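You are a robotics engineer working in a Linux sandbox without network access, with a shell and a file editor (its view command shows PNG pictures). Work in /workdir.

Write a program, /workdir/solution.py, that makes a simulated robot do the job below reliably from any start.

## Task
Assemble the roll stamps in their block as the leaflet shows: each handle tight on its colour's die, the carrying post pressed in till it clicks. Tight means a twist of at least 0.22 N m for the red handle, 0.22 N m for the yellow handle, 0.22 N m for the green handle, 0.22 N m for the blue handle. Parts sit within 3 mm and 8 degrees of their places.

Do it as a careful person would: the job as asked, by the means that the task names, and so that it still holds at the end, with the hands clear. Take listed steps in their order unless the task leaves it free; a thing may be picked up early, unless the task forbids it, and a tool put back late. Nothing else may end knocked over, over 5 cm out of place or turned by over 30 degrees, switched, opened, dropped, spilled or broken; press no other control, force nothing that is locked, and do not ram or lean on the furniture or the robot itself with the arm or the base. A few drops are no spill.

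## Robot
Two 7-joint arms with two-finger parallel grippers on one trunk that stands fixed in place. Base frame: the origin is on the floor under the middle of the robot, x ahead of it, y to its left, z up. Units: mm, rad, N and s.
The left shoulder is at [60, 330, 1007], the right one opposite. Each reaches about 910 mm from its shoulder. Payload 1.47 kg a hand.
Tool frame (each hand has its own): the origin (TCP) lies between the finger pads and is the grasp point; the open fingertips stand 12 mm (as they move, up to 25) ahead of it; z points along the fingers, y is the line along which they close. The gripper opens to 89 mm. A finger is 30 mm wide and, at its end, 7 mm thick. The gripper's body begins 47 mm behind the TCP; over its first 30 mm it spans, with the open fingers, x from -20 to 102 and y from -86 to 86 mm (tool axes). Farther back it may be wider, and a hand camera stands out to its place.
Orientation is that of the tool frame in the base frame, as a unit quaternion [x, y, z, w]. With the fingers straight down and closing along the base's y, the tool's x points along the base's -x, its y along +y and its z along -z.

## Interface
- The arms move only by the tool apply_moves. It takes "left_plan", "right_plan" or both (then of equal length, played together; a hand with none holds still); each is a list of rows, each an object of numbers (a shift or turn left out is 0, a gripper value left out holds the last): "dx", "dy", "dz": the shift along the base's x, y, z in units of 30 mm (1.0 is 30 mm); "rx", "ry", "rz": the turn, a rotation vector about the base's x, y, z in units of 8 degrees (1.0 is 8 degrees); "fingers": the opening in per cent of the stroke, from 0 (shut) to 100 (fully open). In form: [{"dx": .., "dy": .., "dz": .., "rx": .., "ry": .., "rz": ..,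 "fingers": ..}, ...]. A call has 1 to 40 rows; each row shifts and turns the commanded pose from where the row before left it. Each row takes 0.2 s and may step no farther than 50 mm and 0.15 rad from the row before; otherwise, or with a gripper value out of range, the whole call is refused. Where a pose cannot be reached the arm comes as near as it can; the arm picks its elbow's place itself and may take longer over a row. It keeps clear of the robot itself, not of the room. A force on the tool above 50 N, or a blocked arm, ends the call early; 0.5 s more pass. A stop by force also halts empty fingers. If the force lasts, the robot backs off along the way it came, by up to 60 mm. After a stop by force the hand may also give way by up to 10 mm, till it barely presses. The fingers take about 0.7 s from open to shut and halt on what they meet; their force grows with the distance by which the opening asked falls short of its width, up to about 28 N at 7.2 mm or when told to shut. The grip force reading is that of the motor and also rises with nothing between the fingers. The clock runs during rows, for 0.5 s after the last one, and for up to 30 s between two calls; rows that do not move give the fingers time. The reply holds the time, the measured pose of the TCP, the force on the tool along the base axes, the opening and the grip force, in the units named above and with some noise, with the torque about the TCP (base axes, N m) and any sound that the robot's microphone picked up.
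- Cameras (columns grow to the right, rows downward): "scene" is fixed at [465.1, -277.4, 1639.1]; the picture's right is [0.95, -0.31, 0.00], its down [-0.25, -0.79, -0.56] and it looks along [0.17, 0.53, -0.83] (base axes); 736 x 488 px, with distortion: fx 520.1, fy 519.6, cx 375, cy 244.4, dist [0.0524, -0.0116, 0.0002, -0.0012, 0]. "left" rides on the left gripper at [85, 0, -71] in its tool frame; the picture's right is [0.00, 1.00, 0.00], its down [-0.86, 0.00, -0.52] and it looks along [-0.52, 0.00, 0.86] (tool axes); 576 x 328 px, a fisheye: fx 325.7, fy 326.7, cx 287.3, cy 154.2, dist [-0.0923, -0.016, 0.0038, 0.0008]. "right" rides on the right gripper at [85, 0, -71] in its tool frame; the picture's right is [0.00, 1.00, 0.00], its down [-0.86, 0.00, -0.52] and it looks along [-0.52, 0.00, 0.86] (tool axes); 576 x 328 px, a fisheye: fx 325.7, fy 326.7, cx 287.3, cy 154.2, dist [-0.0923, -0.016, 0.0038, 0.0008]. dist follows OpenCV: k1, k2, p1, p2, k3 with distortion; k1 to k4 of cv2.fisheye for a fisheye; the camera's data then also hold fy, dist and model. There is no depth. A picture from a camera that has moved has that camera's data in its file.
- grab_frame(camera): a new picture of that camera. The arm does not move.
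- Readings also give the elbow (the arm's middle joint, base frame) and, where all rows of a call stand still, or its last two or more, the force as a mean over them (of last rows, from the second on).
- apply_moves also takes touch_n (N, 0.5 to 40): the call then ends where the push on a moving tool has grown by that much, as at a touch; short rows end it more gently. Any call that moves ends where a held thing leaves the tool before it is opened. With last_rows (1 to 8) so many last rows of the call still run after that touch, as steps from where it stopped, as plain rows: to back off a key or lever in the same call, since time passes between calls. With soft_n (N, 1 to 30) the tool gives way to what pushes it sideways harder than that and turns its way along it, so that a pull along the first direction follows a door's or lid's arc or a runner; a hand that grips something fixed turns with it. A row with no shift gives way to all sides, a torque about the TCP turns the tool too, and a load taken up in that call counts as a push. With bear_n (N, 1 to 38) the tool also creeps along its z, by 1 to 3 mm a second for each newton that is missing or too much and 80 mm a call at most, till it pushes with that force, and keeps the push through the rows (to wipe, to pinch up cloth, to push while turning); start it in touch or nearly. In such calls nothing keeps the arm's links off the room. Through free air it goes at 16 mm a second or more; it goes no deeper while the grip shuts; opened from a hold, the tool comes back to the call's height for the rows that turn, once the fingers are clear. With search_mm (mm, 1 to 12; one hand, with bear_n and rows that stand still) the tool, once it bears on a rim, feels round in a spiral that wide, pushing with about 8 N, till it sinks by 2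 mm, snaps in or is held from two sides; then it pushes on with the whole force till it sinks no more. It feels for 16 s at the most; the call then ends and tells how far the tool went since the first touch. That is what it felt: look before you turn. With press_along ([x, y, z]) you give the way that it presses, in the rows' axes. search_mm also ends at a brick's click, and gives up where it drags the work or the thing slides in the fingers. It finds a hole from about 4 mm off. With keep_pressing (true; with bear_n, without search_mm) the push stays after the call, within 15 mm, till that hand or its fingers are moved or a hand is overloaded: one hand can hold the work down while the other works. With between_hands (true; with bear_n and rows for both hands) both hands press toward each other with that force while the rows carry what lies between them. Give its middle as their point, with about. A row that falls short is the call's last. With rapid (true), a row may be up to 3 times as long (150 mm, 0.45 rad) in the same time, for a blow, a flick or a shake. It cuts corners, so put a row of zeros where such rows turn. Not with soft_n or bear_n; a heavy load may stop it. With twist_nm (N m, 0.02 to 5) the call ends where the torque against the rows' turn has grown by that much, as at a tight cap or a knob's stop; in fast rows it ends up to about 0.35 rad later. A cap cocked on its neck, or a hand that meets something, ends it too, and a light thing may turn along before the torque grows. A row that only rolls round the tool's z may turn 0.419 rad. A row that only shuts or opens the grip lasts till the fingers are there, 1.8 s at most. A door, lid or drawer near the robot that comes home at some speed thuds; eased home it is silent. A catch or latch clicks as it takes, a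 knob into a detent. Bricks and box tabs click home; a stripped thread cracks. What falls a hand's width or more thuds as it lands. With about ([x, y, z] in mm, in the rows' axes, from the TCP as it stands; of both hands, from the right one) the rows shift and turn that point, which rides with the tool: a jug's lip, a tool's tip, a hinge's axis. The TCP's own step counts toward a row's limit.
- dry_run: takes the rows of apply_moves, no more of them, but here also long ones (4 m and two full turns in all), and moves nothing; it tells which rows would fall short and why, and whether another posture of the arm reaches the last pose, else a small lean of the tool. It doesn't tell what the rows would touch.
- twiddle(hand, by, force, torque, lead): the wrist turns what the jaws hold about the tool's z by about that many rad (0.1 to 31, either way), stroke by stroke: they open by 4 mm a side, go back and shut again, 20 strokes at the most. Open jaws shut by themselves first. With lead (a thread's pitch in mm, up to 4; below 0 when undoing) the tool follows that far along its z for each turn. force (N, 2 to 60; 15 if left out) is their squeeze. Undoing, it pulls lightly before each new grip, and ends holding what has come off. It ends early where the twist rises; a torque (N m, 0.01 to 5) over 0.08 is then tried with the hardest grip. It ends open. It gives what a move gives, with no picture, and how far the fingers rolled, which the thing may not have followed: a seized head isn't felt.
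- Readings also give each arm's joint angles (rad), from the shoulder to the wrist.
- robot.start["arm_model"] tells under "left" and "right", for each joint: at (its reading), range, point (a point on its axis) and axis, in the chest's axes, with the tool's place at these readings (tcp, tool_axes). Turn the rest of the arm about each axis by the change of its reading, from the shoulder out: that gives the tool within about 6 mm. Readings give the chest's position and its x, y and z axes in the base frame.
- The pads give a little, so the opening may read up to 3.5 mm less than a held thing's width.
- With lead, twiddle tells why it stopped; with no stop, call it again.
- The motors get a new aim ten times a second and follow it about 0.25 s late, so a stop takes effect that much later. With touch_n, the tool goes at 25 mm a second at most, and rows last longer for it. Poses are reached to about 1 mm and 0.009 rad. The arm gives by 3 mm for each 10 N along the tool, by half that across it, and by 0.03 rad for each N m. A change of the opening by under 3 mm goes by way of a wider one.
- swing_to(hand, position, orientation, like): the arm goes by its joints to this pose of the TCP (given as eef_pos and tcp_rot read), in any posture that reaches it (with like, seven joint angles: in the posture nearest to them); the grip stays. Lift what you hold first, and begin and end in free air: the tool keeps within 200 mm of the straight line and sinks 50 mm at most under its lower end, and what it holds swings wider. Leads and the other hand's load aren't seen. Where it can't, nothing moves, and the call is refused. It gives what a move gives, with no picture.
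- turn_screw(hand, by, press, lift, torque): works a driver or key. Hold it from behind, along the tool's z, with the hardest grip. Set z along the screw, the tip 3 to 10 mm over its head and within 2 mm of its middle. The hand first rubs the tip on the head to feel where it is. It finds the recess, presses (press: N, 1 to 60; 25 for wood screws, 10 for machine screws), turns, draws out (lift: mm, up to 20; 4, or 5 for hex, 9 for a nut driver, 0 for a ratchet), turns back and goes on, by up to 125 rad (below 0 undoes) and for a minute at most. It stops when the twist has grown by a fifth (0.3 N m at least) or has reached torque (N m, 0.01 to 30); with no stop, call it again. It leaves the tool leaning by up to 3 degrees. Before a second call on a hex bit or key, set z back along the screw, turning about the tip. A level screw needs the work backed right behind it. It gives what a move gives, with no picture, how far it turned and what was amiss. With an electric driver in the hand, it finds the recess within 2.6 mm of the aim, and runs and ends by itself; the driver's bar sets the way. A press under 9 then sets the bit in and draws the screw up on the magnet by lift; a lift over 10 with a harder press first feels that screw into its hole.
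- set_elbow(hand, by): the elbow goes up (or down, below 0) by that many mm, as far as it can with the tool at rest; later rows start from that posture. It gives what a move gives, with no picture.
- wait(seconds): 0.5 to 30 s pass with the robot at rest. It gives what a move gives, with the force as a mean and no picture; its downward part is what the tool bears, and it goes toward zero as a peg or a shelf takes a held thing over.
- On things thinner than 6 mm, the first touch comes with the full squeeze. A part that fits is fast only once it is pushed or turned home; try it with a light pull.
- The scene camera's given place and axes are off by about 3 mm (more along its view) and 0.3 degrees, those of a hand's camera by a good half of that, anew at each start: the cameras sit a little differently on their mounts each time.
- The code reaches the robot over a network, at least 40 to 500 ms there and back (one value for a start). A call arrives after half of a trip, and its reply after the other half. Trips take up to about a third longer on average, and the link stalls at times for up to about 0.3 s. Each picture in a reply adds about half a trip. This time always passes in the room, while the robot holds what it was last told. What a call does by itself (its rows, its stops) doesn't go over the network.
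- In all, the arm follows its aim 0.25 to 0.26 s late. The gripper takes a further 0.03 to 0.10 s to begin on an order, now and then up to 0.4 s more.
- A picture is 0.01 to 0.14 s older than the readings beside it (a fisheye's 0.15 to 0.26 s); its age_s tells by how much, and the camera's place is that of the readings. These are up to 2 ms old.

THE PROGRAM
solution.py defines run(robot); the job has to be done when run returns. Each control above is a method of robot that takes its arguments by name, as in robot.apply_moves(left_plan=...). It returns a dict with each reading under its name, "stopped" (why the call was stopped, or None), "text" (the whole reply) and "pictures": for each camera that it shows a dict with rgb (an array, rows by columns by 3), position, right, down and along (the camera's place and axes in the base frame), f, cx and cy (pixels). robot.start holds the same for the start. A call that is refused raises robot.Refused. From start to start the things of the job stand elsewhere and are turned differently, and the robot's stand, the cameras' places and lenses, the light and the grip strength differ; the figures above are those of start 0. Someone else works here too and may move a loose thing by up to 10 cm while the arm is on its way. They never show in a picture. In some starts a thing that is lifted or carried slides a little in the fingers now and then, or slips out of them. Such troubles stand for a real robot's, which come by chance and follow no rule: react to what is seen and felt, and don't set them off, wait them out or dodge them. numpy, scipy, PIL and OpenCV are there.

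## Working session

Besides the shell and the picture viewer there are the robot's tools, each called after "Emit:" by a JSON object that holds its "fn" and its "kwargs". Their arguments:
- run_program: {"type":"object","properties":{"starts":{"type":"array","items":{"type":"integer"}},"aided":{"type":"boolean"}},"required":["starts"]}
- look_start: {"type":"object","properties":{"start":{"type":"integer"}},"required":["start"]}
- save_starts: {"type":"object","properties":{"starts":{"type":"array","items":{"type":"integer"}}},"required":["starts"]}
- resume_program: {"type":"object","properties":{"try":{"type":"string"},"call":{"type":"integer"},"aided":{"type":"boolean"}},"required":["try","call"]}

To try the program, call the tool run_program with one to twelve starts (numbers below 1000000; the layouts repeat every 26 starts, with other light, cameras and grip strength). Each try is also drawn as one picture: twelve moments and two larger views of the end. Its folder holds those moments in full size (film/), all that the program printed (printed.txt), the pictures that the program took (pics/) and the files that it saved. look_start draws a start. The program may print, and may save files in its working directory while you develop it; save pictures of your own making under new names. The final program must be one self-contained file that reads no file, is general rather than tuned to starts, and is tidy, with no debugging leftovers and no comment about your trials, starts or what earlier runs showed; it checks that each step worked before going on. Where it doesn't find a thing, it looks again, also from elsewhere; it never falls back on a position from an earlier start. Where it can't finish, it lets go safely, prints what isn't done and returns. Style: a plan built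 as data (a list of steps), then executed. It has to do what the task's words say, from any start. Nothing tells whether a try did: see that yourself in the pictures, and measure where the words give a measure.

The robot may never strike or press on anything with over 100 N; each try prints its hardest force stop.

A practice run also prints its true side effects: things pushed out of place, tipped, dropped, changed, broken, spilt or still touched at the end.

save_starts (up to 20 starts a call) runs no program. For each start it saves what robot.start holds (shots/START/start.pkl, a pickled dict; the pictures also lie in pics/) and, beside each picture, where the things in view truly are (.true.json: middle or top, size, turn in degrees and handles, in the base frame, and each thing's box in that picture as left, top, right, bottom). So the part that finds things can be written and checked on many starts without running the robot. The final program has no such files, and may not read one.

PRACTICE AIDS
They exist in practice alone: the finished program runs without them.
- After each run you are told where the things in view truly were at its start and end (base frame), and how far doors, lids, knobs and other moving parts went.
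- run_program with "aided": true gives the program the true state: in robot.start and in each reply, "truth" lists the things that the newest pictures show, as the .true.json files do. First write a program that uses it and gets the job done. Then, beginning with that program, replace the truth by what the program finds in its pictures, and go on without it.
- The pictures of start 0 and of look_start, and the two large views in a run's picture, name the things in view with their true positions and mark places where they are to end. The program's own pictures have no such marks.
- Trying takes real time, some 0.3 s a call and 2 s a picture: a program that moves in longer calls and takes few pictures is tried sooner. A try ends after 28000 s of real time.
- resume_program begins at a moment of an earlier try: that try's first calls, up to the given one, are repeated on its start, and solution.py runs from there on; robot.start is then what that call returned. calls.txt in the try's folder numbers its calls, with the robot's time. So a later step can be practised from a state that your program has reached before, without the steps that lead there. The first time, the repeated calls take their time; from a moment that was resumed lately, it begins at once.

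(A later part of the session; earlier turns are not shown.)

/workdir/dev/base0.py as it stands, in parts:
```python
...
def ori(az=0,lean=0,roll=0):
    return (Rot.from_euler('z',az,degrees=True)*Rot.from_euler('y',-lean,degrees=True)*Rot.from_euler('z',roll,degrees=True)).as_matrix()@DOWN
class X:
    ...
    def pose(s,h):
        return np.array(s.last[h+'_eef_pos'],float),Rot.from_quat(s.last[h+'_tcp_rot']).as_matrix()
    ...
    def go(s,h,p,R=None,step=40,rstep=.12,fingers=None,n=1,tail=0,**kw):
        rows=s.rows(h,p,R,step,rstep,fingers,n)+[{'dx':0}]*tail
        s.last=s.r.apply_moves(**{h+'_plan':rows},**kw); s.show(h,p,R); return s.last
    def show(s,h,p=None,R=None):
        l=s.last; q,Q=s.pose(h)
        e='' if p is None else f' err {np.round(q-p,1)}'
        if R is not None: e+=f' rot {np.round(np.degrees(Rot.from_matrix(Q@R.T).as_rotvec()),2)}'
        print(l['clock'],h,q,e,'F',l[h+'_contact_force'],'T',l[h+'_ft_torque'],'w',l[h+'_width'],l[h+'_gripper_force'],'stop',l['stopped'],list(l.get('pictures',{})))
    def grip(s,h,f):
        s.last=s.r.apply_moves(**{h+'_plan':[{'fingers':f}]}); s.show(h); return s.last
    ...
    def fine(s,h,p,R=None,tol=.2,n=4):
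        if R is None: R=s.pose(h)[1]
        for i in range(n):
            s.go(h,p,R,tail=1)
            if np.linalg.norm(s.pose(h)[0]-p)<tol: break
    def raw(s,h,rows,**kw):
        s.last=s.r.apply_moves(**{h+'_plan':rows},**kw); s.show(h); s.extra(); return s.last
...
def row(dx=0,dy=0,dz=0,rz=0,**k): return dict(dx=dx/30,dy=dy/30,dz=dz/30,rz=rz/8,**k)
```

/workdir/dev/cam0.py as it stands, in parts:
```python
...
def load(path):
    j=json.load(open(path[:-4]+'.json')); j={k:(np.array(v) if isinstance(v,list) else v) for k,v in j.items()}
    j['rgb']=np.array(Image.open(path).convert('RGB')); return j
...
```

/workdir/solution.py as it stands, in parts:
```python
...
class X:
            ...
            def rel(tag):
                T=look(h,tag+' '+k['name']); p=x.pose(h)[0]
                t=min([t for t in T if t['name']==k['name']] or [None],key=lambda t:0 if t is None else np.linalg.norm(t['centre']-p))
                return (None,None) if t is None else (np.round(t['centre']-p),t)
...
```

Emit:
{"fn": "run_program", "kwargs": {"starts": [1,2,3,4,5,6,7,8], "aided": true}}

```text
start 1: the program ran to its end; ended at 288 s after 246 calls; force stops 0; side effects: none; picture: runs/008_start1/film.png
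truly, at the start (base frame, mm): marble stamp block middle [723.0, 163.0, 756.0], turned -88.0 degrees; red kaiser die middle [718.0, 396.0, 761.0], turned -78.0 degrees; ferrule middle [547.0, 177.0, 745.0], turned -15.0 degrees; yellow cross die middle [633.0, 528.0, 761.0], turned -79.0 degrees; ferrule middle [634.0, 205.0, 745.0], turned -16.0 degrees; green star die middle [727.0, 517.0, 761.0], turned -36.0 degrees; ferrule middle [644.0, 130.0, 745.0], turned 11.0 degrees; blue flower die middle [569.0, 395.0, 761.0], turned -35.0 degrees; ferrule middle [574.0, 98.0, 745.0], turned 32.0 degrees; red handle middle [724.0, -149.0, 770.0], turned 23.0 degrees; yellow handle middle [550.0, -3.0, 770.0], turned -29.0 degrees; green handle middle [633.0, -14.0, 770.0], turned -23.0 degrees; blue handle middle [539.0, -120.0, 770.0], turned -5.0 degrees; carrying post middle [820.0, -129.0, 808.0], turned -70.0 degrees; starter tin middle [629.0, -300.0, 749.0], turned -84.0 degrees; sea salt box middle [729.0, -300.0, 749.0], turned -94.0 degrees
truly, at the end (base frame, mm): marble stamp block middle [723.0, 163.0, 756.0], turned -88.0 degrees; red kaiser die middle [718.0, 395.0, 761.0], turned -78.0 degrees; ferrule middle [548.0, 177.0, 745.0], turned -15.0 degrees; yellow cross die middle [634.0, 528.0, 761.0], turned -79.0 degrees; ferrule middle [614.0, 201.0, 745.0], turned 52.0 degrees; green star die middle [726.0, 518.0, 761.0], turned -35.0 degrees; ferrule middle [643.0, 130.0, 745.0], turned 12.0 degrees; blue flower die middle [569.0, 394.0, 761.0], turned -35.0 degrees; ferrule middle [574.0, 97.0, 745.0], turned 32.0 degrees; red handle middle [722.0, -149.0, 770.0], turned 24.0 degrees; yellow handle middle [551.0, -3.0, 770.0], turned -29.0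 degrees; green handle middle [634.0, -14.0, 770.0], turned -23.0 degrees; blue handle middle [539.0, -120.0, 770.0], turned -5.0 degrees; carrying post middle [820.0, -129.0, 808.0], turned -70.0 degrees; starter tin middle [629.0, -300.0, 749.0], turned -84.0 degrees; green mailer left front ear middle [566.0, -486.0, 741.0], turned to -0.0 degrees (shut 90.0, open 0.0)
truly, parts that move: green mailer left front ear turns from 90 (shut) to 0 (open) degrees: -0 at the start, -0 to -0 on the way, -0 at the end; green mailer left inner wall turns from 90 (shut) to 0 (open) degrees: 0 at the start, 0 to 0 on the way, 0 at the end
548.0, 177.0, 745.0] [614.0, 201.0, 745.0] tilt 0
248.3 high green handle MOVED ferrule [614.0, 201.0, 745.0] [548.0, 177.0, 745.0] tilt 0
248.3 high green handle MOVED ferrule [548.0, 177.0, 745.0] [614.0, 201.0, 745.0] tilt 0
249.9 low green handle MOVED ferrule [614.0, 201.0, 745.0] [548.0, 177.0, 745.0] tilt 0
249.9 low green handle MOVED ferrule [548.0, 177.0, 745.0] [614.0, 201.0, 745.0] tilt 0
254.2 grip green handle MOVED ferrule [614.0, 201.0, 745.0] [548.0, 177.0, 745.0] tilt 0
254.2 grip green handle MOVED ferrule [548.0, 177.0, 745.0] [614.0, 201.0, 745.0] tilt 0
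255.8 carry green handle MOVED ferrule [614.0, 201.0, 745.0] [548.0, 177.0, 745.0] tilt 0
255.8 carry green handle MOVED ferrule [548.0, 177.0, 745.0] [614.0, 201.0, 745.0] tilt 0
257.2 carry green handle MOVED ferrule [614.0, 201.0, 745.0] [548.0, 177.0, 745.0] tilt 0
257.2 carry green handle MOVED ferrule [548.0, 177.0, 745.0] [614.0, 201.0, 745.0] tilt 0
258.7 carry green handle MOVED ferrule [614.0, 201.0, 745.0] [548.0, 177.0, 745.0] tilt 0
258.7 carry green handle MOVED ferrule [548.0, 177.0, 745.0] [614.0, 201.0, 745.0] tilt 0
264.1 after MOVED ferrule [614.0, 201.0, 745.0] [548.0, 177.0, 745.0] tilt 0
264.1 after MOVED ferrule [548.0, 177.0, 745.0] [614.0, 201.0, 745.0] tilt 0
267.3 high blue handle MOVED ferrule [614.0, 201.0, 745.0] [548.0, 177.0, 745.0] tilt 0
267.3 high blue handle MOVED ferrule [548.0, 177.0, 745.0] [614.0, 201.0, 745.0] tilt 0
268.7 low blue handle MOVED ferrule [614.0, 201.0, 745.0] [548.0, 177.0, 745.0] tilt 0
268.7 low blue handle MOVED ferrule [548.0, 177.0, 745.0] [614.0, 201.0, 745.0] tilt 0
272.9 grip blue handle MOVED ferrule [614.0, 201.0, 745.0] [548.0, 177.0, 745.0] tilt 0
272.9 grip blue handle MOVED ferrule [548.0, 177.0, 745.0] [614.0, 201.0, 745.0] tilt 0
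274.4 carry blue handle MOVED ferrule [614.0, 201.0, 745.0] [548.0, 177.0, 745.0] tilt 0
274.4 carry blue handle MOVED ferrule [548.0, 177.0, 745.0] [614.0, 201.0, 745.0] tilt 0
276.3 carry blue handle MOVED ferrule [614.0, 201.0, 745.0] [548.0, 177.0, 745.0] tilt 0
276.3 carry blue handle MOVED ferrule [548.0, 177.0, 745.0] [614.0, 201.0, 745.0] tilt 0
279.1 carry blue handle MOVED ferrule [614.0, 201.0, 745.0] [548.0, 177.0, 745.0] tilt 0
279.1 carry blue handle MOVED ferrule [548.0, 177.0, 745.0] [614.0, 201.0, 745.0] tilt 0
285.6 after MOVED ferrule [614.0, 201.0, 745.0] [548.0, 177.0, 745.0] tilt 0
285.6 after MOVED ferrule [548.0, 177.0, 745.0] [614.0, 201.0, 745.0] tilt 0
grip 22.9

start 2: the program ran to its end; ended at 153 s after 195 calls; force stops 0; side effects: none; picture: runs/008_start2/film.png
truly, at the start (base frame, mm): marble stamp block middle [753.0, 201.0, 756.0], turned -93.0 degrees; red kaiser die middle [690.0, 462.0, 761.0], turned -87.0 degrees; ferrule middle [559.0, 195.0, 745.0], turned -30.0 degrees; yellow cross die middle [621.0, 509.0, 761.0], turned -83.0 degrees; ferrule middle [663.0, 249.0, 745.0], turned 6.0 degrees; green star die middle [823.0, 491.0, 761.0], turned -55.0 degrees; ferrule middle [655.0, 115.0, 745.0], turned 8.0 degrees; blue flower die middle [612.0, 399.0, 761.0], turned -27.0 degrees; ferrule middle [618.0, 177.0, 745.0], turned 17.0 degrees; red handle middle [714.0, -167.0, 770.0], turned -24.0 degrees; yellow handle middle [546.0, 7.0, 770.0], turned -15.0 degrees; green handle middle [726.0, -83.0, 770.0], turned 17.0 degrees; blue handle middle [695.0, -18.0, 770.0], turned -11.0 degrees; carrying post middle [843.0, -113.0, 808.0], turned -105.0 degrees; green sheer curtain middle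 [410.0, 779.0, 1247.0], its own corners [[297.0, 809.0, 282.0], [704.0, 852.0, 99.0], [660.0, 811.0, 2385.0], [11.0, 789.0, 2385.0]], 3% lying open; starter tin middle [629.0, -300.0, 749.0], turned -84.0 degrees
truly, at the end (base frame, mm): marble stamp block middle [753.0, 201.0, 756.0], turned -93.0 degrees; red kaiser die middle [690.0, 462.0, 761.0], turned -87.0 degrees; ferrule middle [559.0, 195.0, 745.0], turned -30.0 degrees; yellow cross die middle [621.0, 509.0, 761.0], turned -83.0 degrees; ferrule middle [663.0, 249.0, 745.0], turned 6.0 degrees; green star die middle [823.0, 491.0, 761.0], turned -55.0 degrees; ferrule middle [655.0, 115.0, 745.0], turned 8.0 degrees; blue flower die middle [612.0, 399.0, 761.0], turned -27.0 degrees; ferrule middle [618.0, 177.0, 745.0], turned 17.0 degrees; red handle middle [714.0, -167.0, 770.0], turned -24.0 degrees; yellow handle middle [546.0, 8.0, 770.0], turned -15.0 degrees; green handle middle [726.0, -83.0, 770.0], turned 17.0 degrees; blue handle middle [695.0, -18.0, 770.0], turned -11.0 degrees; carrying post middle [843.0, -113.0, 808.0], turned -105.0 degrees; starter tin middle [629.0, -300.0, 749.0], turned -84.0 degrees; green mailer left front ear middle [566.0, -486.0, 741.0], turned to -0.0 degrees (shut 90.0, open 0.0)
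truly, parts that move: green mailer left front ear turns from 90 (shut) to 0 (open) degrees: -0 at the start, -0 to -0 on the way, -0 at the end; green mailer left inner wall turns from 90 (shut) to 0 (open) degrees: 0 at the start, 0 to 0 on the way, 0 at the end
leaflet []
126.7 SLID red handle [ -0.   1. -29.] [  0.  -1. -28.] ([713.0, -167.0, 843.0], 0, -24.0) w 33.5 33.5 None []
grip 22.2

start 3: the program ran to its end; ended at 274 s after 195 calls; force stops 0; side effects: none; picture: runs/008_start3/film.png
truly, at the start (base frame, mm): marble stamp block middle [719.0, 165.0, 756.0], turned -77.0 degrees; red kaiser die middle [789.0, 398.0, 761.0], turned -60.0 degrees; ferrule middle [693.0, 392.0, 745.0], turned -28.0 degrees; yellow cross die middle [700.0, 528.0, 761.0], turned -67.0 degrees; ferrule middle [596.0, 272.0, 745.0], turned -7.0 degrees; green star die middle [869.0, 492.0, 761.0], turned -27.0 degrees; ferrule middle [593.0, 135.0, 745.0], turned -30.0 degrees; blue flower die middle [592.0, 375.0, 761.0], turned 5.0 degrees; ferrule middle [584.0, 44.0, 745.0], turned 15.0 degrees; red handle middle [701.0, -151.0, 770.0], turned -23.0 degrees; yellow handle middle [614.0, -70.0, 770.0], turned 22.0 degrees; green handle middle [729.0, -63.0, 770.0], turned 35.0 degrees; blue handle middle [607.0, -146.0, 770.0], turned -13.0 degrees; carrying post middle [880.0, -106.0, 808.0], turned -90.0 degrees
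truly, at the end (base frame, mm): marble stamp block middle [719.0, 165.0, 756.0], turned -77.0 degrees; red kaiser die middle [789.0, 398.0, 761.0], turned -60.0 degrees; ferrule middle [691.0, 392.0, 745.0], turned -27.0 degrees; yellow cross die middle [699.0, 527.0, 761.0], turned -67.0 degrees; ferrule middle [597.0, 272.0, 745.0], turned -9.0 degrees; green star die middle [869.0, 492.0, 761.0], turned -27.0 degrees; ferrule middle [593.0, 135.0, 745.0], turned -30.0 degrees; blue flower die middle [594.0, 375.0, 761.0], turned 5.0 degrees; ferrule middle [583.0, 44.0, 745.0], turned 16.0 degrees; red handle middle [700.0, -150.0, 770.0], turned -24.0 degrees; yellow handle middle [616.0, -69.0, 770.0], turned 22.0 degrees; green handle middle [729.0, -63.0, 770.0], turned 35.0 degrees; blue handle middle [607.0, -147.0, 770.0], turned -13.0 degrees; carrying post middle [880.0, -106.0, 808.0], turned -90.0 degrees; starter tin middle [629.0, -300.0, 749.0], turned -84.0 degrees; green mailer left front ear middle [566.0, -486.0, 741.0], turned to -0.0 degrees (shut 90.0, open 0.0)
truly, parts that move: green mailer left front ear turns from 90 (shut) to 0 (open) degrees: -0 at the start, -0 to -0 on the way, -0 at the end; green mailer left inner wall turns from 90 (shut) to 0 (open) degrees: 0 at the start, 0 to 0 on the way, 0 at the end; green mailer left wall top turns from 90 (shut) to 0 (open) degrees: 0 at the start, 0 to 0 on the way, 0 at the end
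r MOVED ferrule [593.0, 135.0, 745.0] [583.0, 44.0, 745.0] tilt 0
227.1 high yellow handle MOVED ferrule [583.0, 44.0, 745.0] [593.0, 135.0, 745.0] tilt 0
227.1 high yellow handle MOVED ferrule [593.0, 135.0, 745.0] [583.0, 44.0, 745.0] tilt 0
229.2 low yellow handle MOVED ferrule [583.0, 44.0, 745.0] [593.0, 135.0, 745.0] tilt 0
229.2 low yellow handle MOVED ferrule [593.0, 135.0, 745.0] [583.0, 44.0, 745.0] tilt 0
234.6 grip yellow handle MOVED ferrule [583.0, 44.0, 745.0] [593.0, 135.0, 745.0] tilt 0
234.6 grip yellow handle MOVED ferrule [593.0, 135.0, 745.0] [583.0, 44.0, 745.0] tilt 0
236.5 carry yellow handle MOVED ferrule [583.0, 44.0, 745.0] [593.0, 135.0, 745.0] tilt 0
236.5 carry yellow handle MOVED ferrule [593.0, 135.0, 745.0] [583.0, 44.0, 745.0] tilt 0
238.4 carry yellow handle MOVED ferrule [583.0, 44.0, 745.0] [593.0, 135.0, 745.0] tilt 0
238.4 carry yellow handle MOVED ferrule [593.0, 135.0, 745.0] [583.0, 44.0, 745.0] tilt 0
240.6 carry yellow handle MOVED ferrule [583.0, 44.0, 745.0] [593.0, 135.0, 745.0] tilt 0
240.6 carry yellow handle MOVED ferrule [593.0, 135.0, 745.0] [583.0, 44.0, 745.0] tilt 0
247.3 after MOVED ferrule [583.0, 44.0, 745.0] [593.0, 135.0, 745.0] tilt 0
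247.3 after MOVED ferrule [593.0, 135.0, 745.0] [583.0, 44.0, 745.0] tilt 0
250.6 high blue handle MOVED ferrule [583.0, 44.0, 745.0] [593.0, 135.0, 745.0] tilt 0
250.6 high blue handle MOVED ferrule [593.0, 135.0, 745.0] [583.0, 44.0, 745.0] tilt 0
252.6 low blue handle MOVED ferrule [583.0, 44.0, 745.0] [593.0, 135.0, 745.0] tilt 0
252.6 low blue handle MOVED ferrule [593.0, 135.0, 745.0] [583.0, 44.0, 745.0] tilt 0
257.9 grip blue handle MOVED ferrule [583.0, 44.0, 745.0] [593.0, 135.0, 745.0] tilt 0
257.9 grip blue handle MOVED ferrule [593.0, 135.0, 745.0] [583.0, 44.0, 745.0] tilt 0
260.0 carry blue handle MOVED ferrule [583.0, 44.0, 745.0] [593.0, 135.0, 745.0] tilt 0
260.0 carry blue handle MOVED ferrule [593.0, 135.0, 745.0] [583.0, 44.0, 745.0] tilt 0
262.2 carry blue handle MOVED ferrule [583.0, 44.0, 745.0] [593.0, 135.0, 745.0] tilt 0
262.2 carry blue handle MOVED ferrule [593.0, 135.0, 745.0] [583.0, 44.0, 745.0] tilt 0
264.5 carry blue handle MOVED ferrule [583.0, 44.0, 745.0] [593.0, 135.0, 745.0] tilt 0
264.5 carry blue handle MOVED ferrule [593.0, 135.0, 745.0] [583.0, 44.0, 745.0] tilt 0
271.1 after MOVED ferrule [583.0, 44.0, 745.0] [593.0, 135.0, 745.0] tilt 0
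271.1 after MOVED ferrule [593.0, 135.0, 745.0] [583.0, 44.0, 745.0] tilt 0
grip 27.3

start 4: the program ran to its end; ended at 265 s after 214 calls; force stops 0; side effects: none; picture: runs/008_start4/film.png
truly, at the start (base frame, mm): marble stamp block middle [729.0, 200.0, 756.0], turned -102.0 degrees; red kaiser die middle [683.0, 447.0, 761.0], turned -85.0 degrees; ferrule middle [551.0, 200.0, 745.0], turned 21.0 degrees; yellow cross die middle [691.0, 548.0, 761.0], turned -47.0 degrees; ferrule middle [603.0, 232.0, 745.0], turned 27.0 degrees; green star die middle [858.0, 447.0, 761.0], turned -52.0 degrees; ferrule middle [599.0, 144.0, 745.0], turned 1.0 degrees; blue flower die middle [593.0, 338.0, 761.0], turned -1.0 degrees; ferrule middle [595.0, 35.0, 745.0], turned -15.0 degrees; red handle middle [714.0, -129.0, 770.0], turned 39.0 degrees; yellow handle middle [664.0, -9.0, 770.0], turned 1.0 degrees; green handle middle [822.0, -21.0, 770.0], turned -14.0 degrees; blue handle middle [597.0, -26.0, 770.0], turned -24.0 degrees; carrying post middle [819.0, -132.0, 808.0], turned -92.0 degrees; green sheer curtain middle [410.0, 778.0, 1247.0], its own corners [[298.0, 811.0, 282.0], [704.0, 852.0, 99.0], [660.0, 811.0, 2385.0], [11.0, 789.0, 2385.0]], 3% lying open
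truly, at the end (base frame, mm): marble stamp block middle [729.0, 200.0, 756.0], turned -102.0 degrees; red kaiser die middle [683.0, 447.0, 761.0], turned -85.0 degrees; ferrule middle [551.0, 200.0, 745.0], turned 21.0 degrees; yellow cross die middle [691.0, 548.0, 761.0], turned -47.0 degrees; ferrule middle [603.0, 232.0, 745.0], turned 27.0 degrees; green star die middle [858.0, 447.0, 761.0], turned -52.0 degrees; ferrule middle [599.0, 144.0, 745.0], turned 1.0 degrees; blue flower die middle [593.0, 338.0, 761.0], turned -1.0 degrees; ferrule middle [595.0, 35.0, 745.0], turned -15.0 degrees; red handle middle [715.0, -128.0, 770.0], turned 40.0 degrees; yellow handle middle [664.0, -9.0, 770.0], turned 1.0 degrees; green handle middle [822.0, -21.0, 770.0], turned -14.0 degrees; blue handle middle [597.0, -27.0, 770.0], turned -25.0 degrees; carrying post middle [819.0, -132.0, 808.0], turned -92.0 degrees; starter tin middle [629.0, -300.0, 749.0], turned -84.0 degrees; green mailer left front ear middle [566.0, -486.0, 741.0], turned to -0.0 degrees (shut 90.0, open 0.0)
truly, parts that move: green mailer left front ear turns from 90 (shut) to 0 (open) degrees: -0 at the start, -0 to -0 on the way, -0 at the end; green mailer left inner wall turns from 90 (shut) to 0 (open) degrees: 0 at the start, 0 to 0 on the way, 0 at the end
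leaflet [([978.0, 80.0, 873.0], -89.0)]
252.4 SLID blue handle [  0.   1. -31.] [  1.  -1. -30.] ([651.0, -50.0, 844.0], 1, -25.0) w 33.6 33.6 None []
254.4 SLID blue handle [  1.  -1. -30.] [  1.   1. -32.] ([598.0, -26.0, 840.0], 1, -24.0) w 33.6 33.6 None []
grip 23.2

start 5: the program ran to its end; ended at 254 s after 214 calls; force stops 0; side effects: none; picture: runs/008_start5/film.png
truly, at the start (base frame, mm): marble stamp block middle [724.0, 195.0, 756.0], turned -85.0 degrees; red kaiser die middle [676.0, 424.0, 761.0], turned -67.0 degrees; ferrule middle [541.0, 265.0, 745.0], turned -13.0 degrees; yellow cross die middle [693.0, 513.0, 761.0], turned -44.0 degrees; ferrule middle [626.0, 323.0, 745.0], turned -19.0 degrees; green star die middle [826.0, 523.0, 761.0], turned -62.0 degrees; ferrule middle [618.0, 136.0, 745.0], turned -19.0 degrees; blue flower die middle [554.0, 350.0, 761.0], turned -29.0 degrees; ferrule middle [539.0, 180.0, 745.0], turned 12.0 degrees; red handle middle [750.0, -196.0, 770.0], turned -27.0 degrees; yellow handle middle [553.0, 6.0, 770.0], turned -36.0 degrees; green handle middle [704.0, -24.0, 770.0], turned 3.0 degrees; blue handle middle [633.0, -148.0, 770.0], turned 20.0 degrees; carrying post middle [860.0, -96.0, 808.0], turned -60.0 degrees; starter tin middle [629.0, -300.0, 749.0], turned -84.0 degrees; sea salt box middle [729.0, -300.0, 749.0], turned -94.0 degrees
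truly, at the end (base frame, mm): marble stamp block middle [724.0, 195.0, 756.0], turned -85.0 degrees; red kaiser die middle [677.0, 422.0, 761.0], turned -66.0 degrees; ferrule middle [542.0, 264.0, 745.0], turned -14.0 degrees; yellow cross die middle [693.0, 513.0, 761.0], turned -44.0 degrees; ferrule middle [626.0, 323.0, 745.0], turned -18.0 degrees; green star die middle [826.0, 523.0, 761.0], turned -62.0 degrees; ferrule middle [616.0, 137.0, 745.0], turned -18.0 degrees; blue flower die middle [554.0, 351.0, 761.0], turned -29.0 degrees; ferrule middle [539.0, 180.0, 745.0], turned 12.0 degrees; red handle middle [750.0, -196.0, 770.0], turned -27.0 degrees; yellow handle middle [554.0, 6.0, 770.0], turned -36.0 degrees; green handle middle [704.0, -24.0, 770.0], turned 3.0 degrees; blue handle middle [632.0, -148.0, 770.0], turned 20.0 degrees; carrying post middle [860.0, -96.0, 808.0], turned -60.0 degrees; starter tin middle [629.0, -300.0, 749.0], turned -84.0 degrees; green mailer left front ear middle [566.0, -486.0, 741.0], turned to -0.0 degrees (shut 90.0, open 0.0)
truly, parts that move: green mailer left front ear turns from 90 (shut) to 0 (open) degrees: -0 at the start, -0 to -0 on the way, -0 at the end; green mailer left inner wall turns from 90 (shut) to 0 (open) degrees: 0 at the start, 0 to 0 on the way, 0 at the end
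, 745.0] [539.0, 180.0, 745.0] tilt 0
213.6 high yellow handle MOVED ferrule [539.0, 180.0, 745.0] [542.0, 264.0, 745.0] tilt 0
213.6 high yellow handle MOVED ferrule [542.0, 264.0, 745.0] [539.0, 180.0, 745.0] tilt 0
215.0 low yellow handle MOVED ferrule [539.0, 180.0, 745.0] [542.0, 264.0, 745.0] tilt 0
215.0 low yellow handle MOVED ferrule [542.0, 264.0, 745.0] [539.0, 180.0, 745.0] tilt 0
219.1 grip yellow handle MOVED ferrule [539.0, 180.0, 745.0] [542.0, 264.0, 745.0] tilt 0
219.1 grip yellow handle MOVED ferrule [542.0, 264.0, 745.0] [539.0, 180.0, 745.0] tilt 0
220.7 carry yellow handle MOVED ferrule [539.0, 180.0, 745.0] [542.0, 264.0, 745.0] tilt 0
220.7 carry yellow handle MOVED ferrule [542.0, 264.0, 745.0] [539.0, 180.0, 745.0] tilt 0
223.0 carry yellow handle MOVED ferrule [539.0, 180.0, 745.0] [542.0, 264.0, 745.0] tilt 0
223.0 carry yellow handle MOVED ferrule [542.0, 264.0, 745.0] [539.0, 180.0, 745.0] tilt 0
224.6 carry yellow handle MOVED ferrule [539.0, 180.0, 745.0] [542.0, 264.0, 745.0] tilt 0
224.6 carry yellow handle MOVED ferrule [542.0, 264.0, 745.0] [539.0, 180.0, 745.0] tilt 0
230.7 after MOVED ferrule [539.0, 180.0, 745.0] [542.0, 264.0, 745.0] tilt 0
230.7 after MOVED ferrule [542.0, 264.0, 745.0] [539.0, 180.0, 745.0] tilt 0
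233.9 high blue handle MOVED ferrule [539.0, 180.0, 745.0] [542.0, 264.0, 745.0] tilt 0
233.9 high blue handle MOVED ferrule [542.0, 264.0, 745.0] [539.0, 180.0, 745.0] tilt 0
235.3 low blue handle MOVED ferrule [539.0, 180.0, 745.0] [542.0, 264.0, 745.0] tilt 0
235.3 low blue handle MOVED ferrule [542.0, 264.0, 745.0] [539.0, 180.0, 745.0] tilt 0
239.2 grip blue handle MOVED ferrule [539.0, 180.0, 745.0] [542.0, 264.0, 745.0] tilt 0
239.2 grip blue handle MOVED ferrule [542.0, 264.0, 745.0] [539.0, 180.0, 745.0] tilt 0
241.3 carry blue handle MOVED ferrule [539.0, 180.0, 745.0] [542.0, 264.0, 745.0] tilt 0
241.3 carry blue handle MOVED ferrule [542.0, 264.0, 745.0] [539.0, 180.0, 745.0] tilt 0
243.7 carry blue handle MOVED ferrule [539.0, 180.0, 745.0] [542.0, 264.0, 745.0] tilt 0
243.7 carry blue handle MOVED ferrule [542.0, 264.0, 745.0] [539.0, 180.0, 745.0] tilt 0
245.3 carry blue handle MOVED ferrule [539.0, 180.0, 745.0] [542.0, 264.0, 745.0] tilt 0
245.3 carry blue handle MOVED ferrule [542.0, 264.0, 745.0] [539.0, 180.0, 745.0] tilt 0
251.6 after MOVED ferrule [539.0, 180.0, 745.0] [542.0, 264.0, 745.0] tilt 0
251.6 after MOVED ferrule [542.0, 264.0, 745.0] [539.0, 180.0, 745.0] tilt 0
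grip 22.2

start 6: the program ran to its end; ended at 246 s after 219 calls; force stops 0; side effects: none; picture: runs/008_start6/film.png
truly, at the start (base frame, mm): marble stamp block middle [745.0, 176.0, 756.0], turned -84.0 degrees; red kaiser die middle [713.0, 443.0, 761.0], turned -84.0 degrees; ferrule middle [603.0, 265.0, 745.0], turned 13.0 degrees; yellow cross die middle [705.0, 531.0, 761.0], turned -63.0 degrees; ferrule middle [653.0, 187.0, 745.0], turned 8.0 degrees; green star die middle [859.0, 414.0, 761.0], turned -80.0 degrees; ferrule middle [656.0, 21.0, 745.0], turned 3.0 degrees; blue flower die middle [572.0, 366.0, 761.0], turned -62.0 degrees; ferrule middle [578.0, 60.0, 745.0], turned 2.0 degrees; red handle middle [764.0, -162.0, 770.0], turned 31.0 degrees; yellow handle middle [591.0, -49.0, 770.0], turned -36.0 degrees; green handle middle [699.0, -73.0, 770.0], turned -5.0 degrees; blue handle middle [627.0, -123.0, 770.0], turned -28.0 degrees; carrying post middle [779.0, -81.0, 808.0], turned -107.0 degrees; starter tin middle [629.0, -300.0, 749.0], turned -84.0 degrees; small stand middle [779.0, -81.0, 753.0], turned -107.0 degrees
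truly, at the end (base frame, mm): marble stamp block middle [745.0, 176.0, 756.0], turned -84.0 degrees; red kaiser die middle [665.0, 415.0, 761.0], turned -83.0 degrees; ferrule middle [603.0, 265.0, 745.0], turned 14.0 degrees; ferrule middle [654.0, 187.0, 745.0], turned 9.0 degrees; green star die middle [859.0, 414.0, 761.0], turned -80.0 degrees; ferrule middle [656.0, 21.0, 745.0], turned 3.0 degrees; blue flower die middle [573.0, 365.0, 761.0], turned -62.0 degrees; ferrule middle [574.0, 62.0, 745.0], turned 2.0 degrees; red handle middle [764.0, -162.0, 770.0], turned 31.0 degrees; yellow handle middle [592.0, -48.0, 770.0], turned -36.0 degrees; green handle middle [698.0, -73.0, 770.0], turned -6.0 degrees; blue handle middle [627.0, -124.0, 770.0], turned -27.0 degrees; carrying post middle [779.0, -81.0, 808.0], turned -107.0 degrees; starter tin middle [629.0, -300.0, 749.0], turned -84.0 degrees; green mailer left front ear middle [566.0, -486.0, 741.0], turned to -0.0 degrees (shut 90.0, open 0.0); green mailer left inner wall middle [650.0, -409.0, 741.0], turned to 0.0 degrees (shut 90.0, open 0.0)
truly, parts that move: green mailer left front ear turns from 90 (shut) to 0 (open) degrees: -0 at the start, -0 to -0 on the way, -0 at the end; green mailer left inner wall turns from 90 (shut) to 0 (open) degrees: 0 at the start, 0 to 0 on the way, 0 at the end; green mailer left wall top turns from 90 (shut) to 0 (open) degrees: 0 at the start, 0 to 0 on the way, 0 at the end
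leaflet [([1040.0, 51.0, 873.0], -93.0)]
40.9 low red kaiser die MOVED red kaiser die [713.0, 443.0, 761.0] [666.0, 418.0, 761.0] tilt 0
121.7 carry ferrule MOVED ferrule [653.0, 187.0, 745.0] [650.0, 201.0, 822.0] tilt 0
121.7 carry ferrule MOVED ferrule [650.0, 201.0, 822.0] [653.0, 187.0, 745.0] tilt 0
158.1 carry ferrule MOVED ferrule [654.0, 187.0, 745.0] [646.0, 200.0, 821.0] tilt 0
158.1 SLID ferrule [ -1.  -0. -24.] [ -1.   2. -24.] ([646.0, 200.0, 821.0], 0, 3.0) w 24.7 24.7 None []
160.1 carry ferrule MOVED ferrule [646.0, 200.0, 821.0] [654.0, 187.0, 745.0] tilt 0
160.1 SLID ferrule [ -1.   2. -24.] [ -1.  -2. -24.] ([655.0, 20.0, 814.0], 0, 3.0) w 24.7 24.7 None []
177.8 carry ferrule MOVED ferrule [654.0, 187.0, 745.0] [649.0, 201.0, 821.0] tilt 0
177.8 SLID ferrule [ -3.   0. -21.] [ -2.   3. -21.] ([649.0, 201.0, 821.0], 0, 2.0) w 24.6 24.6 None []
179.8 carry ferrule MOVED ferrule [649.0, 201.0, 821.0] [654.0, 187.0, 745.0] tilt 0
179.8 SLID ferrule [ -2.   3. -21.] [ -3.  -0. -22.] ([577.0, 60.0, 815.0], 0, 3.0) w 24.6 24.6 None []
217.6 SLID green handle [ -0.   0. -32.] [ -2.   0. -33.] ([647.0, -50.0, 842.0], 1, -5.0) w 33.6 33.6 None []
grip 28.0

start 7: the program ran to its end; ended at 235 s after 224 calls; force stops 0; side effects: none; picture: runs/008_start7/film.png
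truly, at the start (base frame, mm): marble stamp block middle [762.0, 146.0, 756.0], turned -107.0 degrees; red kaiser die middle [694.0, 440.0, 761.0], turned -115.0 degrees; ferrule middle [567.0, 280.0, 745.0], turned 20.0 degrees; yellow cross die middle [617.0, 535.0, 761.0], turned -96.0 degrees; ferrule middle [623.0, 213.0, 745.0], turned -33.0 degrees; green star die middle [785.0, 434.0, 761.0], turned -82.0 degrees; ferrule middle [632.0, 133.0, 745.0], turned -3.0 degrees; blue flower die middle [567.0, 372.0, 761.0], turned -39.0 degrees; ferrule middle [615.0, 58.0, 745.0], turned 2.0 degrees; red handle middle [719.0, -155.0, 770.0], turned -22.0 degrees; yellow handle middle [538.0, -20.0, 770.0], turned -11.0 degrees; green handle middle [622.0, -11.0, 770.0], turned -10.0 degrees; blue handle middle [609.0, -131.0, 770.0], turned 18.0 degrees; carrying post middle [819.0, -117.0, 808.0], turned -95.0 degrees
truly, at the end (base frame, mm): marble stamp block middle [762.0, 146.0, 756.0], turned -107.0 degrees; red kaiser die middle [693.0, 442.0, 761.0], turned -115.0 degrees; ferrule middle [568.0, 281.0, 745.0], turned 19.0 degrees; yellow cross die middle [616.0, 535.0, 761.0], turned -96.0 degrees; ferrule middle [623.0, 214.0, 745.0], turned -34.0 degrees; green star die middle [785.0, 434.0, 761.0], turned -82.0 degrees; ferrule middle [632.0, 133.0, 745.0], turned -3.0 degrees; blue flower die middle [566.0, 372.0, 761.0], turned -39.0 degrees; ferrule middle [618.0, 57.0, 745.0], turned 3.0 degrees; red handle middle [720.0, -155.0, 770.0], turned -22.0 degrees; yellow handle middle [537.0, -20.0, 770.0], turned -11.0 degrees; green handle middle [622.0, -11.0, 770.0], turned -9.0 degrees; blue handle middle [608.0, -131.0, 770.0], turned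 18.0 degrees; carrying post middle [819.0, -117.0, 808.0], turned -95.0 degrees; starter tin middle [629.0, -300.0, 749.0], turned -84.0 degrees; green mailer left front ear middle [566.0, -486.0, 741.0], turned to -0.0 degrees (shut 90.0, open 0.0)
truly, parts that move: green mailer left front ear turns from 90 (shut) to 0 (open) degrees: -0 at the start, -0 to -0 on the way, -0 at the end; green mailer left inner wall turns from 90 (shut) to 0 (open) degrees: 0 at the start, 0 to 0 on the way, 0 at the end; green mailer left wall top turns from 90 (shut) to 0 (open) degrees: 0 at the start, 0 to 0 on the way, 0 at the end; green mailer left outer wall turns from 90 (shut) to 0 (open) degrees: -0 at the start, -0 to -0 on the way, -0 at the end
0
198.9 after MOVED ferrule [632.0, 133.0, 745.0] [618.0, 57.0, 745.0] tilt 0
201.4 high green handle MOVED ferrule [618.0, 57.0, 745.0] [632.0, 133.0, 745.0] tilt 0
201.4 high green handle MOVED ferrule [632.0, 133.0, 745.0] [618.0, 57.0, 745.0] tilt 0
202.8 low green handle MOVED ferrule [618.0, 57.0, 745.0] [632.0, 133.0, 745.0] tilt 0
202.8 low green handle MOVED ferrule [632.0, 133.0, 745.0] [618.0, 57.0, 745.0] tilt 0
206.7 grip green handle MOVED ferrule [618.0, 57.0, 745.0] [632.0, 133.0, 745.0] tilt 0
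206.7 grip green handle MOVED ferrule [632.0, 133.0, 745.0] [618.0, 57.0, 745.0] tilt 0
208.1 carry green handle MOVED ferrule [618.0, 57.0, 745.0] [632.0, 133.0, 745.0] tilt 0
208.1 carry green handle MOVED ferrule [632.0, 133.0, 745.0] [618.0, 57.0, 745.0] tilt 0
209.3 carry green handle MOVED ferrule [618.0, 57.0, 745.0] [632.0, 133.0, 745.0] tilt 0
209.3 carry green handle MOVED ferrule [632.0, 133.0, 745.0] [618.0, 57.0, 745.0] tilt 0
210.7 carry green handle MOVED ferrule [618.0, 57.0, 745.0] [632.0, 133.0, 745.0] tilt 0
210.7 carry green handle MOVED ferrule [632.0, 133.0, 745.0] [618.0, 57.0, 745.0] tilt 0
215.9 after MOVED ferrule [618.0, 57.0, 745.0] [632.0, 133.0, 745.0] tilt 0
215.9 after MOVED ferrule [632.0, 133.0, 745.0] [618.0, 57.0, 745.0] tilt 0
218.7 high blue handle MOVED ferrule [618.0, 57.0, 745.0] [632.0, 133.0, 745.0] tilt 0
218.7 high blue handle MOVED ferrule [632.0, 133.0, 745.0] [618.0, 57.0, 745.0] tilt 0
219.9 low blue handle MOVED ferrule [618.0, 57.0, 745.0] [632.0, 133.0, 745.0] tilt 0
219.9 low blue handle MOVED ferrule [632.0, 133.0, 745.0] [618.0, 57.0, 745.0] tilt 0
223.5 grip blue handle MOVED ferrule [618.0, 57.0, 745.0] [632.0, 133.0, 745.0] tilt 0
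223.5 grip blue handle MOVED ferrule [632.0, 133.0, 745.0] [618.0, 57.0, 745.0] tilt 0
224.9 carry blue handle MOVED ferrule [618.0, 57.0, 745.0] [632.0, 133.0, 745.0] tilt 0
224.9 carry blue handle MOVED ferrule [632.0, 133.0, 745.0] [618.0, 57.0, 745.0] tilt 0
226.4 carry blue handle MOVED ferrule [618.0, 57.0, 745.0] [632.0, 133.0, 745.0] tilt 0
226.4 carry blue handle MOVED ferrule [632.0, 133.0, 745.0] [618.0, 57.0, 745.0] tilt 0
228.0 carry blue handle MOVED ferrule [618.0, 57.0, 745.0] [632.0, 133.0, 745.0] tilt 0
228.0 carry blue handle MOVED ferrule [632.0, 133.0, 745.0] [618.0, 57.0, 745.0] tilt 0
233.0 after MOVED ferrule [618.0, 57.0, 745.0] [632.0, 133.0, 745.0] tilt 0
233.0 after MOVED ferrule [632.0, 133.0, 745.0] [618.0, 57.0, 745.0] tilt 0
grip 27.8

start 8: the program ran to its end; ended at 263 s after 223 calls; force stops 0; side effects: none; picture: runs/008_start8/film.png
truly, at the start (base frame, mm): marble stamp block middle [740.0, 182.0, 756.0], turned -80.0 degrees; red kaiser die middle [693.0, 412.0, 761.0], turned -81.0 degrees; ferrule middle [622.0, 271.0, 745.0], turned 9.0 degrees; yellow cross die middle [602.0, 533.0, 761.0], turned -58.0 degrees; ferrule middle [586.0, 222.0, 745.0], turned -2.0 degrees; green star die middle [875.0, 421.0, 761.0], turned -66.0 degrees; ferrule middle [567.0, 98.0, 745.0], turned 22.0 degrees; blue flower die middle [597.0, 440.0, 761.0], turned -12.0 degrees; ferrule middle [623.0, 10.0, 745.0], turned 33.0 degrees; red handle middle [670.0, -194.0, 770.0], turned -23.0 degrees; yellow handle middle [558.0, 15.0, 770.0], turned -10.0 degrees; green handle middle [562.0, -60.0, 770.0], turned -32.0 degrees; blue handle middle [596.0, -179.0, 770.0], turned 7.0 degrees; carrying post middle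 [779.0, -94.0, 808.0], turned -66.0 degrees; starter tin middle [629.0, -300.0, 749.0], turned -84.0 degrees; small stand middle [779.0, -94.0, 753.0], turned -66.0 degrees
truly, at the end (base frame, mm): marble stamp block middle [740.0, 182.0, 756.0], turned -80.0 degrees; red kaiser die middle [692.0, 410.0, 761.0], turned -81.0 degrees; ferrule middle [620.0, 272.0, 745.0], turned 9.0 degrees; yellow cross die middle [602.0, 534.0, 761.0], turned -58.0 degrees; ferrule middle [586.0, 222.0, 745.0], turned -2.0 degrees; green star die middle [875.0, 421.0, 761.0], turned -66.0 degrees; ferrule middle [568.0, 97.0, 745.0], turned 21.0 degrees; blue flower die middle [597.0, 440.0, 761.0], turned -12.0 degrees; ferrule middle [626.0, 52.0, 745.0], turned 56.0 degrees; red handle middle [671.0, -142.0, 756.0], turned -9.0 degrees; yellow handle middle [558.0, 18.0, 770.0], turned -9.0 degrees; green handle middle [690.0, -12.0, 756.0], turned -65.0 degrees; blue handle middle [595.0, -178.0, 770.0], turned 7.0 degrees; carrying post middle [779.0, -94.0, 808.0], turned -66.0 degrees; starter tin middle [629.0, -300.0, 749.0], turned -84.0 degrees; green mailer left front ear middle [566.0, -486.0, 741.0], turned to -0.0 degrees (shut 90.0, open 0.0)
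truly, parts that move: green mailer left front ear turns from 90 (shut) to 0 (open) degrees: -0 at the start, -0 to -0 on the way, -0 at the end; green mailer left inner wall turns from 90 (shut) to 0 (open) degrees: 0 at the start, 0 to 0 on the way, 0 at the end
 272.0, 745.0] tilt 0
227.4 high green handle MOVED ferrule [620.0, 272.0, 745.0] [586.0, 222.0, 745.0] tilt 0
228.8 low green handle MOVED ferrule [586.0, 222.0, 745.0] [620.0, 272.0, 745.0] tilt 0
228.8 low green handle MOVED ferrule [620.0, 272.0, 745.0] [586.0, 222.0, 745.0] tilt 0
233.5 grip green handle MOVED ferrule [586.0, 222.0, 745.0] [620.0, 272.0, 745.0] tilt 0
233.5 grip green handle MOVED ferrule [620.0, 272.0, 745.0] [586.0, 222.0, 745.0] tilt 0
235.0 carry green handle MOVED ferrule [586.0, 222.0, 745.0] [620.0, 272.0, 745.0] tilt 0
235.0 carry green handle MOVED ferrule [620.0, 272.0, 745.0] [586.0, 222.0, 745.0] tilt 0
237.6 carry green handle MOVED ferrule [586.0, 222.0, 745.0] [620.0, 272.0, 745.0] tilt 0
237.6 carry green handle MOVED ferrule [620.0, 272.0, 745.0] [586.0, 222.0, 745.0] tilt 0
237.6 SLID green handle [  0.  -0. -30.] [  39.   38. -120.] ([690.0, -12.0, 756.0], 84, -65.0) w 33.5 0.1 stopped in row 3 (right hand): the held thing left the tool; the commanded pose is now the measured one []
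240.1 after MOVED ferrule [586.0, 222.0, 745.0] [620.0, 272.0, 745.0] tilt 0
240.1 after MOVED ferrule [620.0, 272.0, 745.0] [586.0, 222.0, 745.0] tilt 0
240.1 after MOVED green handle [562.0, -60.0, 770.0] [690.0, -12.0, 756.0] tilt 84
243.0 high blue handle MOVED ferrule [586.0, 222.0, 745.0] [620.0, 272.0, 745.0] tilt 0
243.0 high blue handle MOVED ferrule [620.0, 272.0, 745.0] [586.0, 222.0, 745.0] tilt 0
244.4 low blue handle MOVED ferrule [586.0, 222.0, 745.0] [620.0, 272.0, 745.0] tilt 0
244.4 low blue handle MOVED ferrule [620.0, 272.0, 745.0] [586.0, 222.0, 745.0] tilt 0
249.0 grip blue handle MOVED ferrule [586.0, 222.0, 745.0] [620.0, 272.0, 745.0] tilt 0
249.0 grip blue handle MOVED ferrule [620.0, 272.0, 745.0] [586.0, 222.0, 745.0] tilt 0
250.6 carry blue handle MOVED ferrule [586.0, 222.0, 745.0] [620.0, 272.0, 745.0] tilt 0
250.6 carry blue handle MOVED ferrule [620.0, 272.0, 745.0] [586.0, 222.0, 745.0] tilt 0
252.3 carry blue handle MOVED ferrule [586.0, 222.0, 745.0] [620.0, 272.0, 745.0] tilt 0
252.3 carry blue handle MOVED ferrule [620.0, 272.0, 745.0] [586.0, 222.0, 745.0] tilt 0
254.3 carry blue handle MOVED ferrule [586.0, 222.0, 745.0] [620.0, 272.0, 745.0] tilt 0
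254.3 carry blue handle MOVED ferrule [620.0, 272.0, 745.0] [586.0, 222.0, 745.0] tilt 0
259.8 after MOVED ferrule [586.0, 222.0, 745.0] [620.0, 272.0, 745.0] tilt 0
259.8 after MOVED ferrule [620.0, 272.0, 745.0] [586.0, 222.0, 745.0] tilt 0
grip 24.4
```

```bash
cd /workdir
cat > /tmp/s.py <<'E'
import pickle,numpy as np
for s in range(1,9):
    L=pickle.load(open(f'runs/008_start{s}/log.pkl','rb'))
    lf={(tuple(t['centre']),t['yaw']) for l in L for t in l[1] if t['name']=='leaflet'}
    print(s,len(L),'leaflet',lf)
E
python3 /tmp/s.py; for s in 1 2 3 4 5 6 7 8; do echo == $s; grep -v "MOVED ferrule" runs/008_start$s/printed.txt | grep -v "^grip\|^leaf" | cut -c1-200; done | grep -v "None \[\]"; grep -n "ferrule" runs/008_start8/printed.txt | grep "626.0, 52\|623.0, 10" | head -3; ls -la --time-style=full-iso runs/008_start*/printed.txt | cut -c30-; du -sh runs; df -h /workdir | tail -1
```

```text
1 90 leaflet {((955.0, 189.0, 873.0), -72.0)}
2 71 leaflet set()
3 71 leaflet {((1008.0, 176.0, 873.0), -84.0)}
4 78 leaflet {((978.0, 80.0, 873.0), -89.0)}
5 78 leaflet {((945.0, 232.0, 873.0), -91.0)}
6 80 leaflet {((1040.0, 51.0, 873.0), -93.0)}
7 81 leaflet {((1046.0, 298.0, 873.0), -86.0)}
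8 83 leaflet {((991.0, 75.0, 873.0), -100.0)}
== 1
159.6 SLID ferrule [-20.  -0. -23.] [-43.   1. -65.] ([614.0, 201.0, 745.0], 0, 52.0) w 22.1 0.0 stopped in row 2 (left hand): the held thing left the tool; the commanded pose is now the measured one 
== 2
== 3
== 4
== 5
== 6
40.9 low red kaiser die MOVED red kaiser die [713.0, 443.0, 761.0] [666.0, 418.0, 761.0] tilt 0
== 7
touch at ferrule [646.9 197.7 773.4]
== 8
179.6 SLID ferrule [ -1.   0. -23.] [-65.  21. -98.] ([586.0, 222.0, 745.0], 0, -2.0) w 24.9 0.0 stopped in row 5 (left hand): the held thing left the tool; the commanded pose is now the measured one 
201.1 SLID red handle [  0.   0. -30.] [   1.   52. -114.] ([671.0, -142.0, 756.0], 84, -9.0) w 33.7 0.0 stopped in row 4 (right hand): the held thing left the tool; the commanded pose is now the meas
204.3 after MOVED red handle [670.0, -194.0, 770.0] [671.0, -142.0, 756.0] tilt 84
237.6 SLID green handle [  0.  -0. -30.] [  39.   38. -120.] ([690.0, -12.0, 756.0], 84, -65.0) w 33.5 0.1 stopped in row 3 (right hand): the held thing left the tool; the commanded pose is now the me
240.1 after MOVED green handle [562.0, -60.0, 770.0] [690.0, -12.0, 756.0] tilt 84
50:182.8 after MOVED ferrule [623.0, 10.0, 745.0] [626.0, 52.0, 745.0] tilt 0
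 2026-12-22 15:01:48.913332996 +0000 runs/008_start1/printed.txt
 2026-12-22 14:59:57.653337993 +0000 runs/008_start2/printed.txt
 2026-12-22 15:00:45.393335849 +0000 runs/008_start3/printed.txt
 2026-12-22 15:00:51.601335570 +0000 runs/008_start4/printed.txt
 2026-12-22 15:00:43.509335933 +0000 runs/008_start5/printed.txt
 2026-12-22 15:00:55.169335410 +0000 runs/008_start6/printed.txt
 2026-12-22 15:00:38.545336156 +0000 runs/008_start7/printed.txt
 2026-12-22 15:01:15.581334493 +0000 runs/008_start8/printed.txt
585M	runs
/dev/vda        252G  2.0G   80G   3% /
```

```bash
cd /workdir
cat > dev/e6.py <<'E'
def run(robot):
    x=X(robot); x.show=lambda *a:None
    log=[]
    def look(c,tag):
        r=robot.grab_frame(camera=c); log.append((tag,r['truth'],r['pictures'],{k:v for k,v in x.last.items() if k not in('truth','pictures','text')}))
    x.go('left',(450,330,1020),ori(0,0,90)); x.go('left',(450,170,1100),ori(-90,80,180))
    x.go('right',(450,-90,1000),ori(0,0,-90))
    for f in (100,58,0):
        x.go('right',(450,-70,960),ori(0,0,-90),fingers=f,tail=4); look('left','front'); look('right','own')
    x.go('right',(450,-70,960),ori(0,0,-180),fingers=58,tail=4); look('left','side'); look('scene','side')
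    x.go('left',(450,170,1230),ori(-90,85,180),tail=2); look('left','side2')
    x.go('right',(450,-70,960),ori(0,0,-270),fingers=58,tail=4); look('left','back2')
    for f in (0,14,28,38,50,57,70,85,100):
        x.grip('right',f); look('right','own')
    pickle.dump(log,open('log.pkl','wb'))
    x.go('right',(400,-400,1050),ori(0,0,-180)); x.go('left',(480,330,1000),ori(0,0,180))
    h='left'; up=lambda p,z: np.array([p[0],p[1],z],float)
    a=np.radians(-93); pk=np.array([753,201,0.])-54*np.array([np.cos(a),np.sin(a),0])
    def fetch(c,z,yaw,op):
        R=ori(yaw,0,180); x.go(h,up(c,880),R,fingers=op); x.fine(h,up(c,z+35),R,tol=.6); x.fine(h,up(c,z),R,tol=.7,n=2); x.grip(h,0); x.go(h,up(c,880))
    def put(z,yaw,op,want):
        R=ori(yaw,0,180); x.go(h,up(pk,880),R); x.fine(h,up(pk,z),R,tol=.5); x.raw(h,[row(dz=-2)]*16,touch_n=4)
        if x.pose(h)[0][2]>want+2: x.raw(h,[row()]*5,bear_n=8,search_mm=4)
        print(x.pose(h)[0])
        if op: x.grip(h,op); x.go(h,up(pk,880))
    x.extra=lambda:None
    fetch((621,509),774,7,70); put(810,-3,70,796)
    fetch((618,177),768,0,48); put(834,0,48,812)
    fetch((546,7),797,0,58); put(866,0,0,857)
    x.raw(h,[row(rz=-8)]*12,bear_n=5)
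    for k in range(9):
        x.grip(h,58); x.go(h,up(pk,850),ori(0,0,180)); x.go(h,up(pk,850),ori(0,0,280)); x.grip(h,0)
        x.raw(h,[row(rz=-8,dz=-.028)]*24,twist_nm=.1)
        if x.last['stopped']: break
    print(k,x.pose(h)[0],x.last[h+'_gripper_force'])
    for k in range(16):
        x.raw(h,[row(rz=-1.5)]*2+[row()]*2); T=[x.last[h+'_ft_torque'][2]]+[robot.wait(seconds=.5)[h+'_ft_torque'][2] for _ in range(3)]
        print(T,[t['yaw'] for t in robot.grab_frame(camera=h)['truth'] if t['name']=='yellow handle'])
E
cat dev/base0.py dev/e6.py > solution.py
```

```text
(no output)
```

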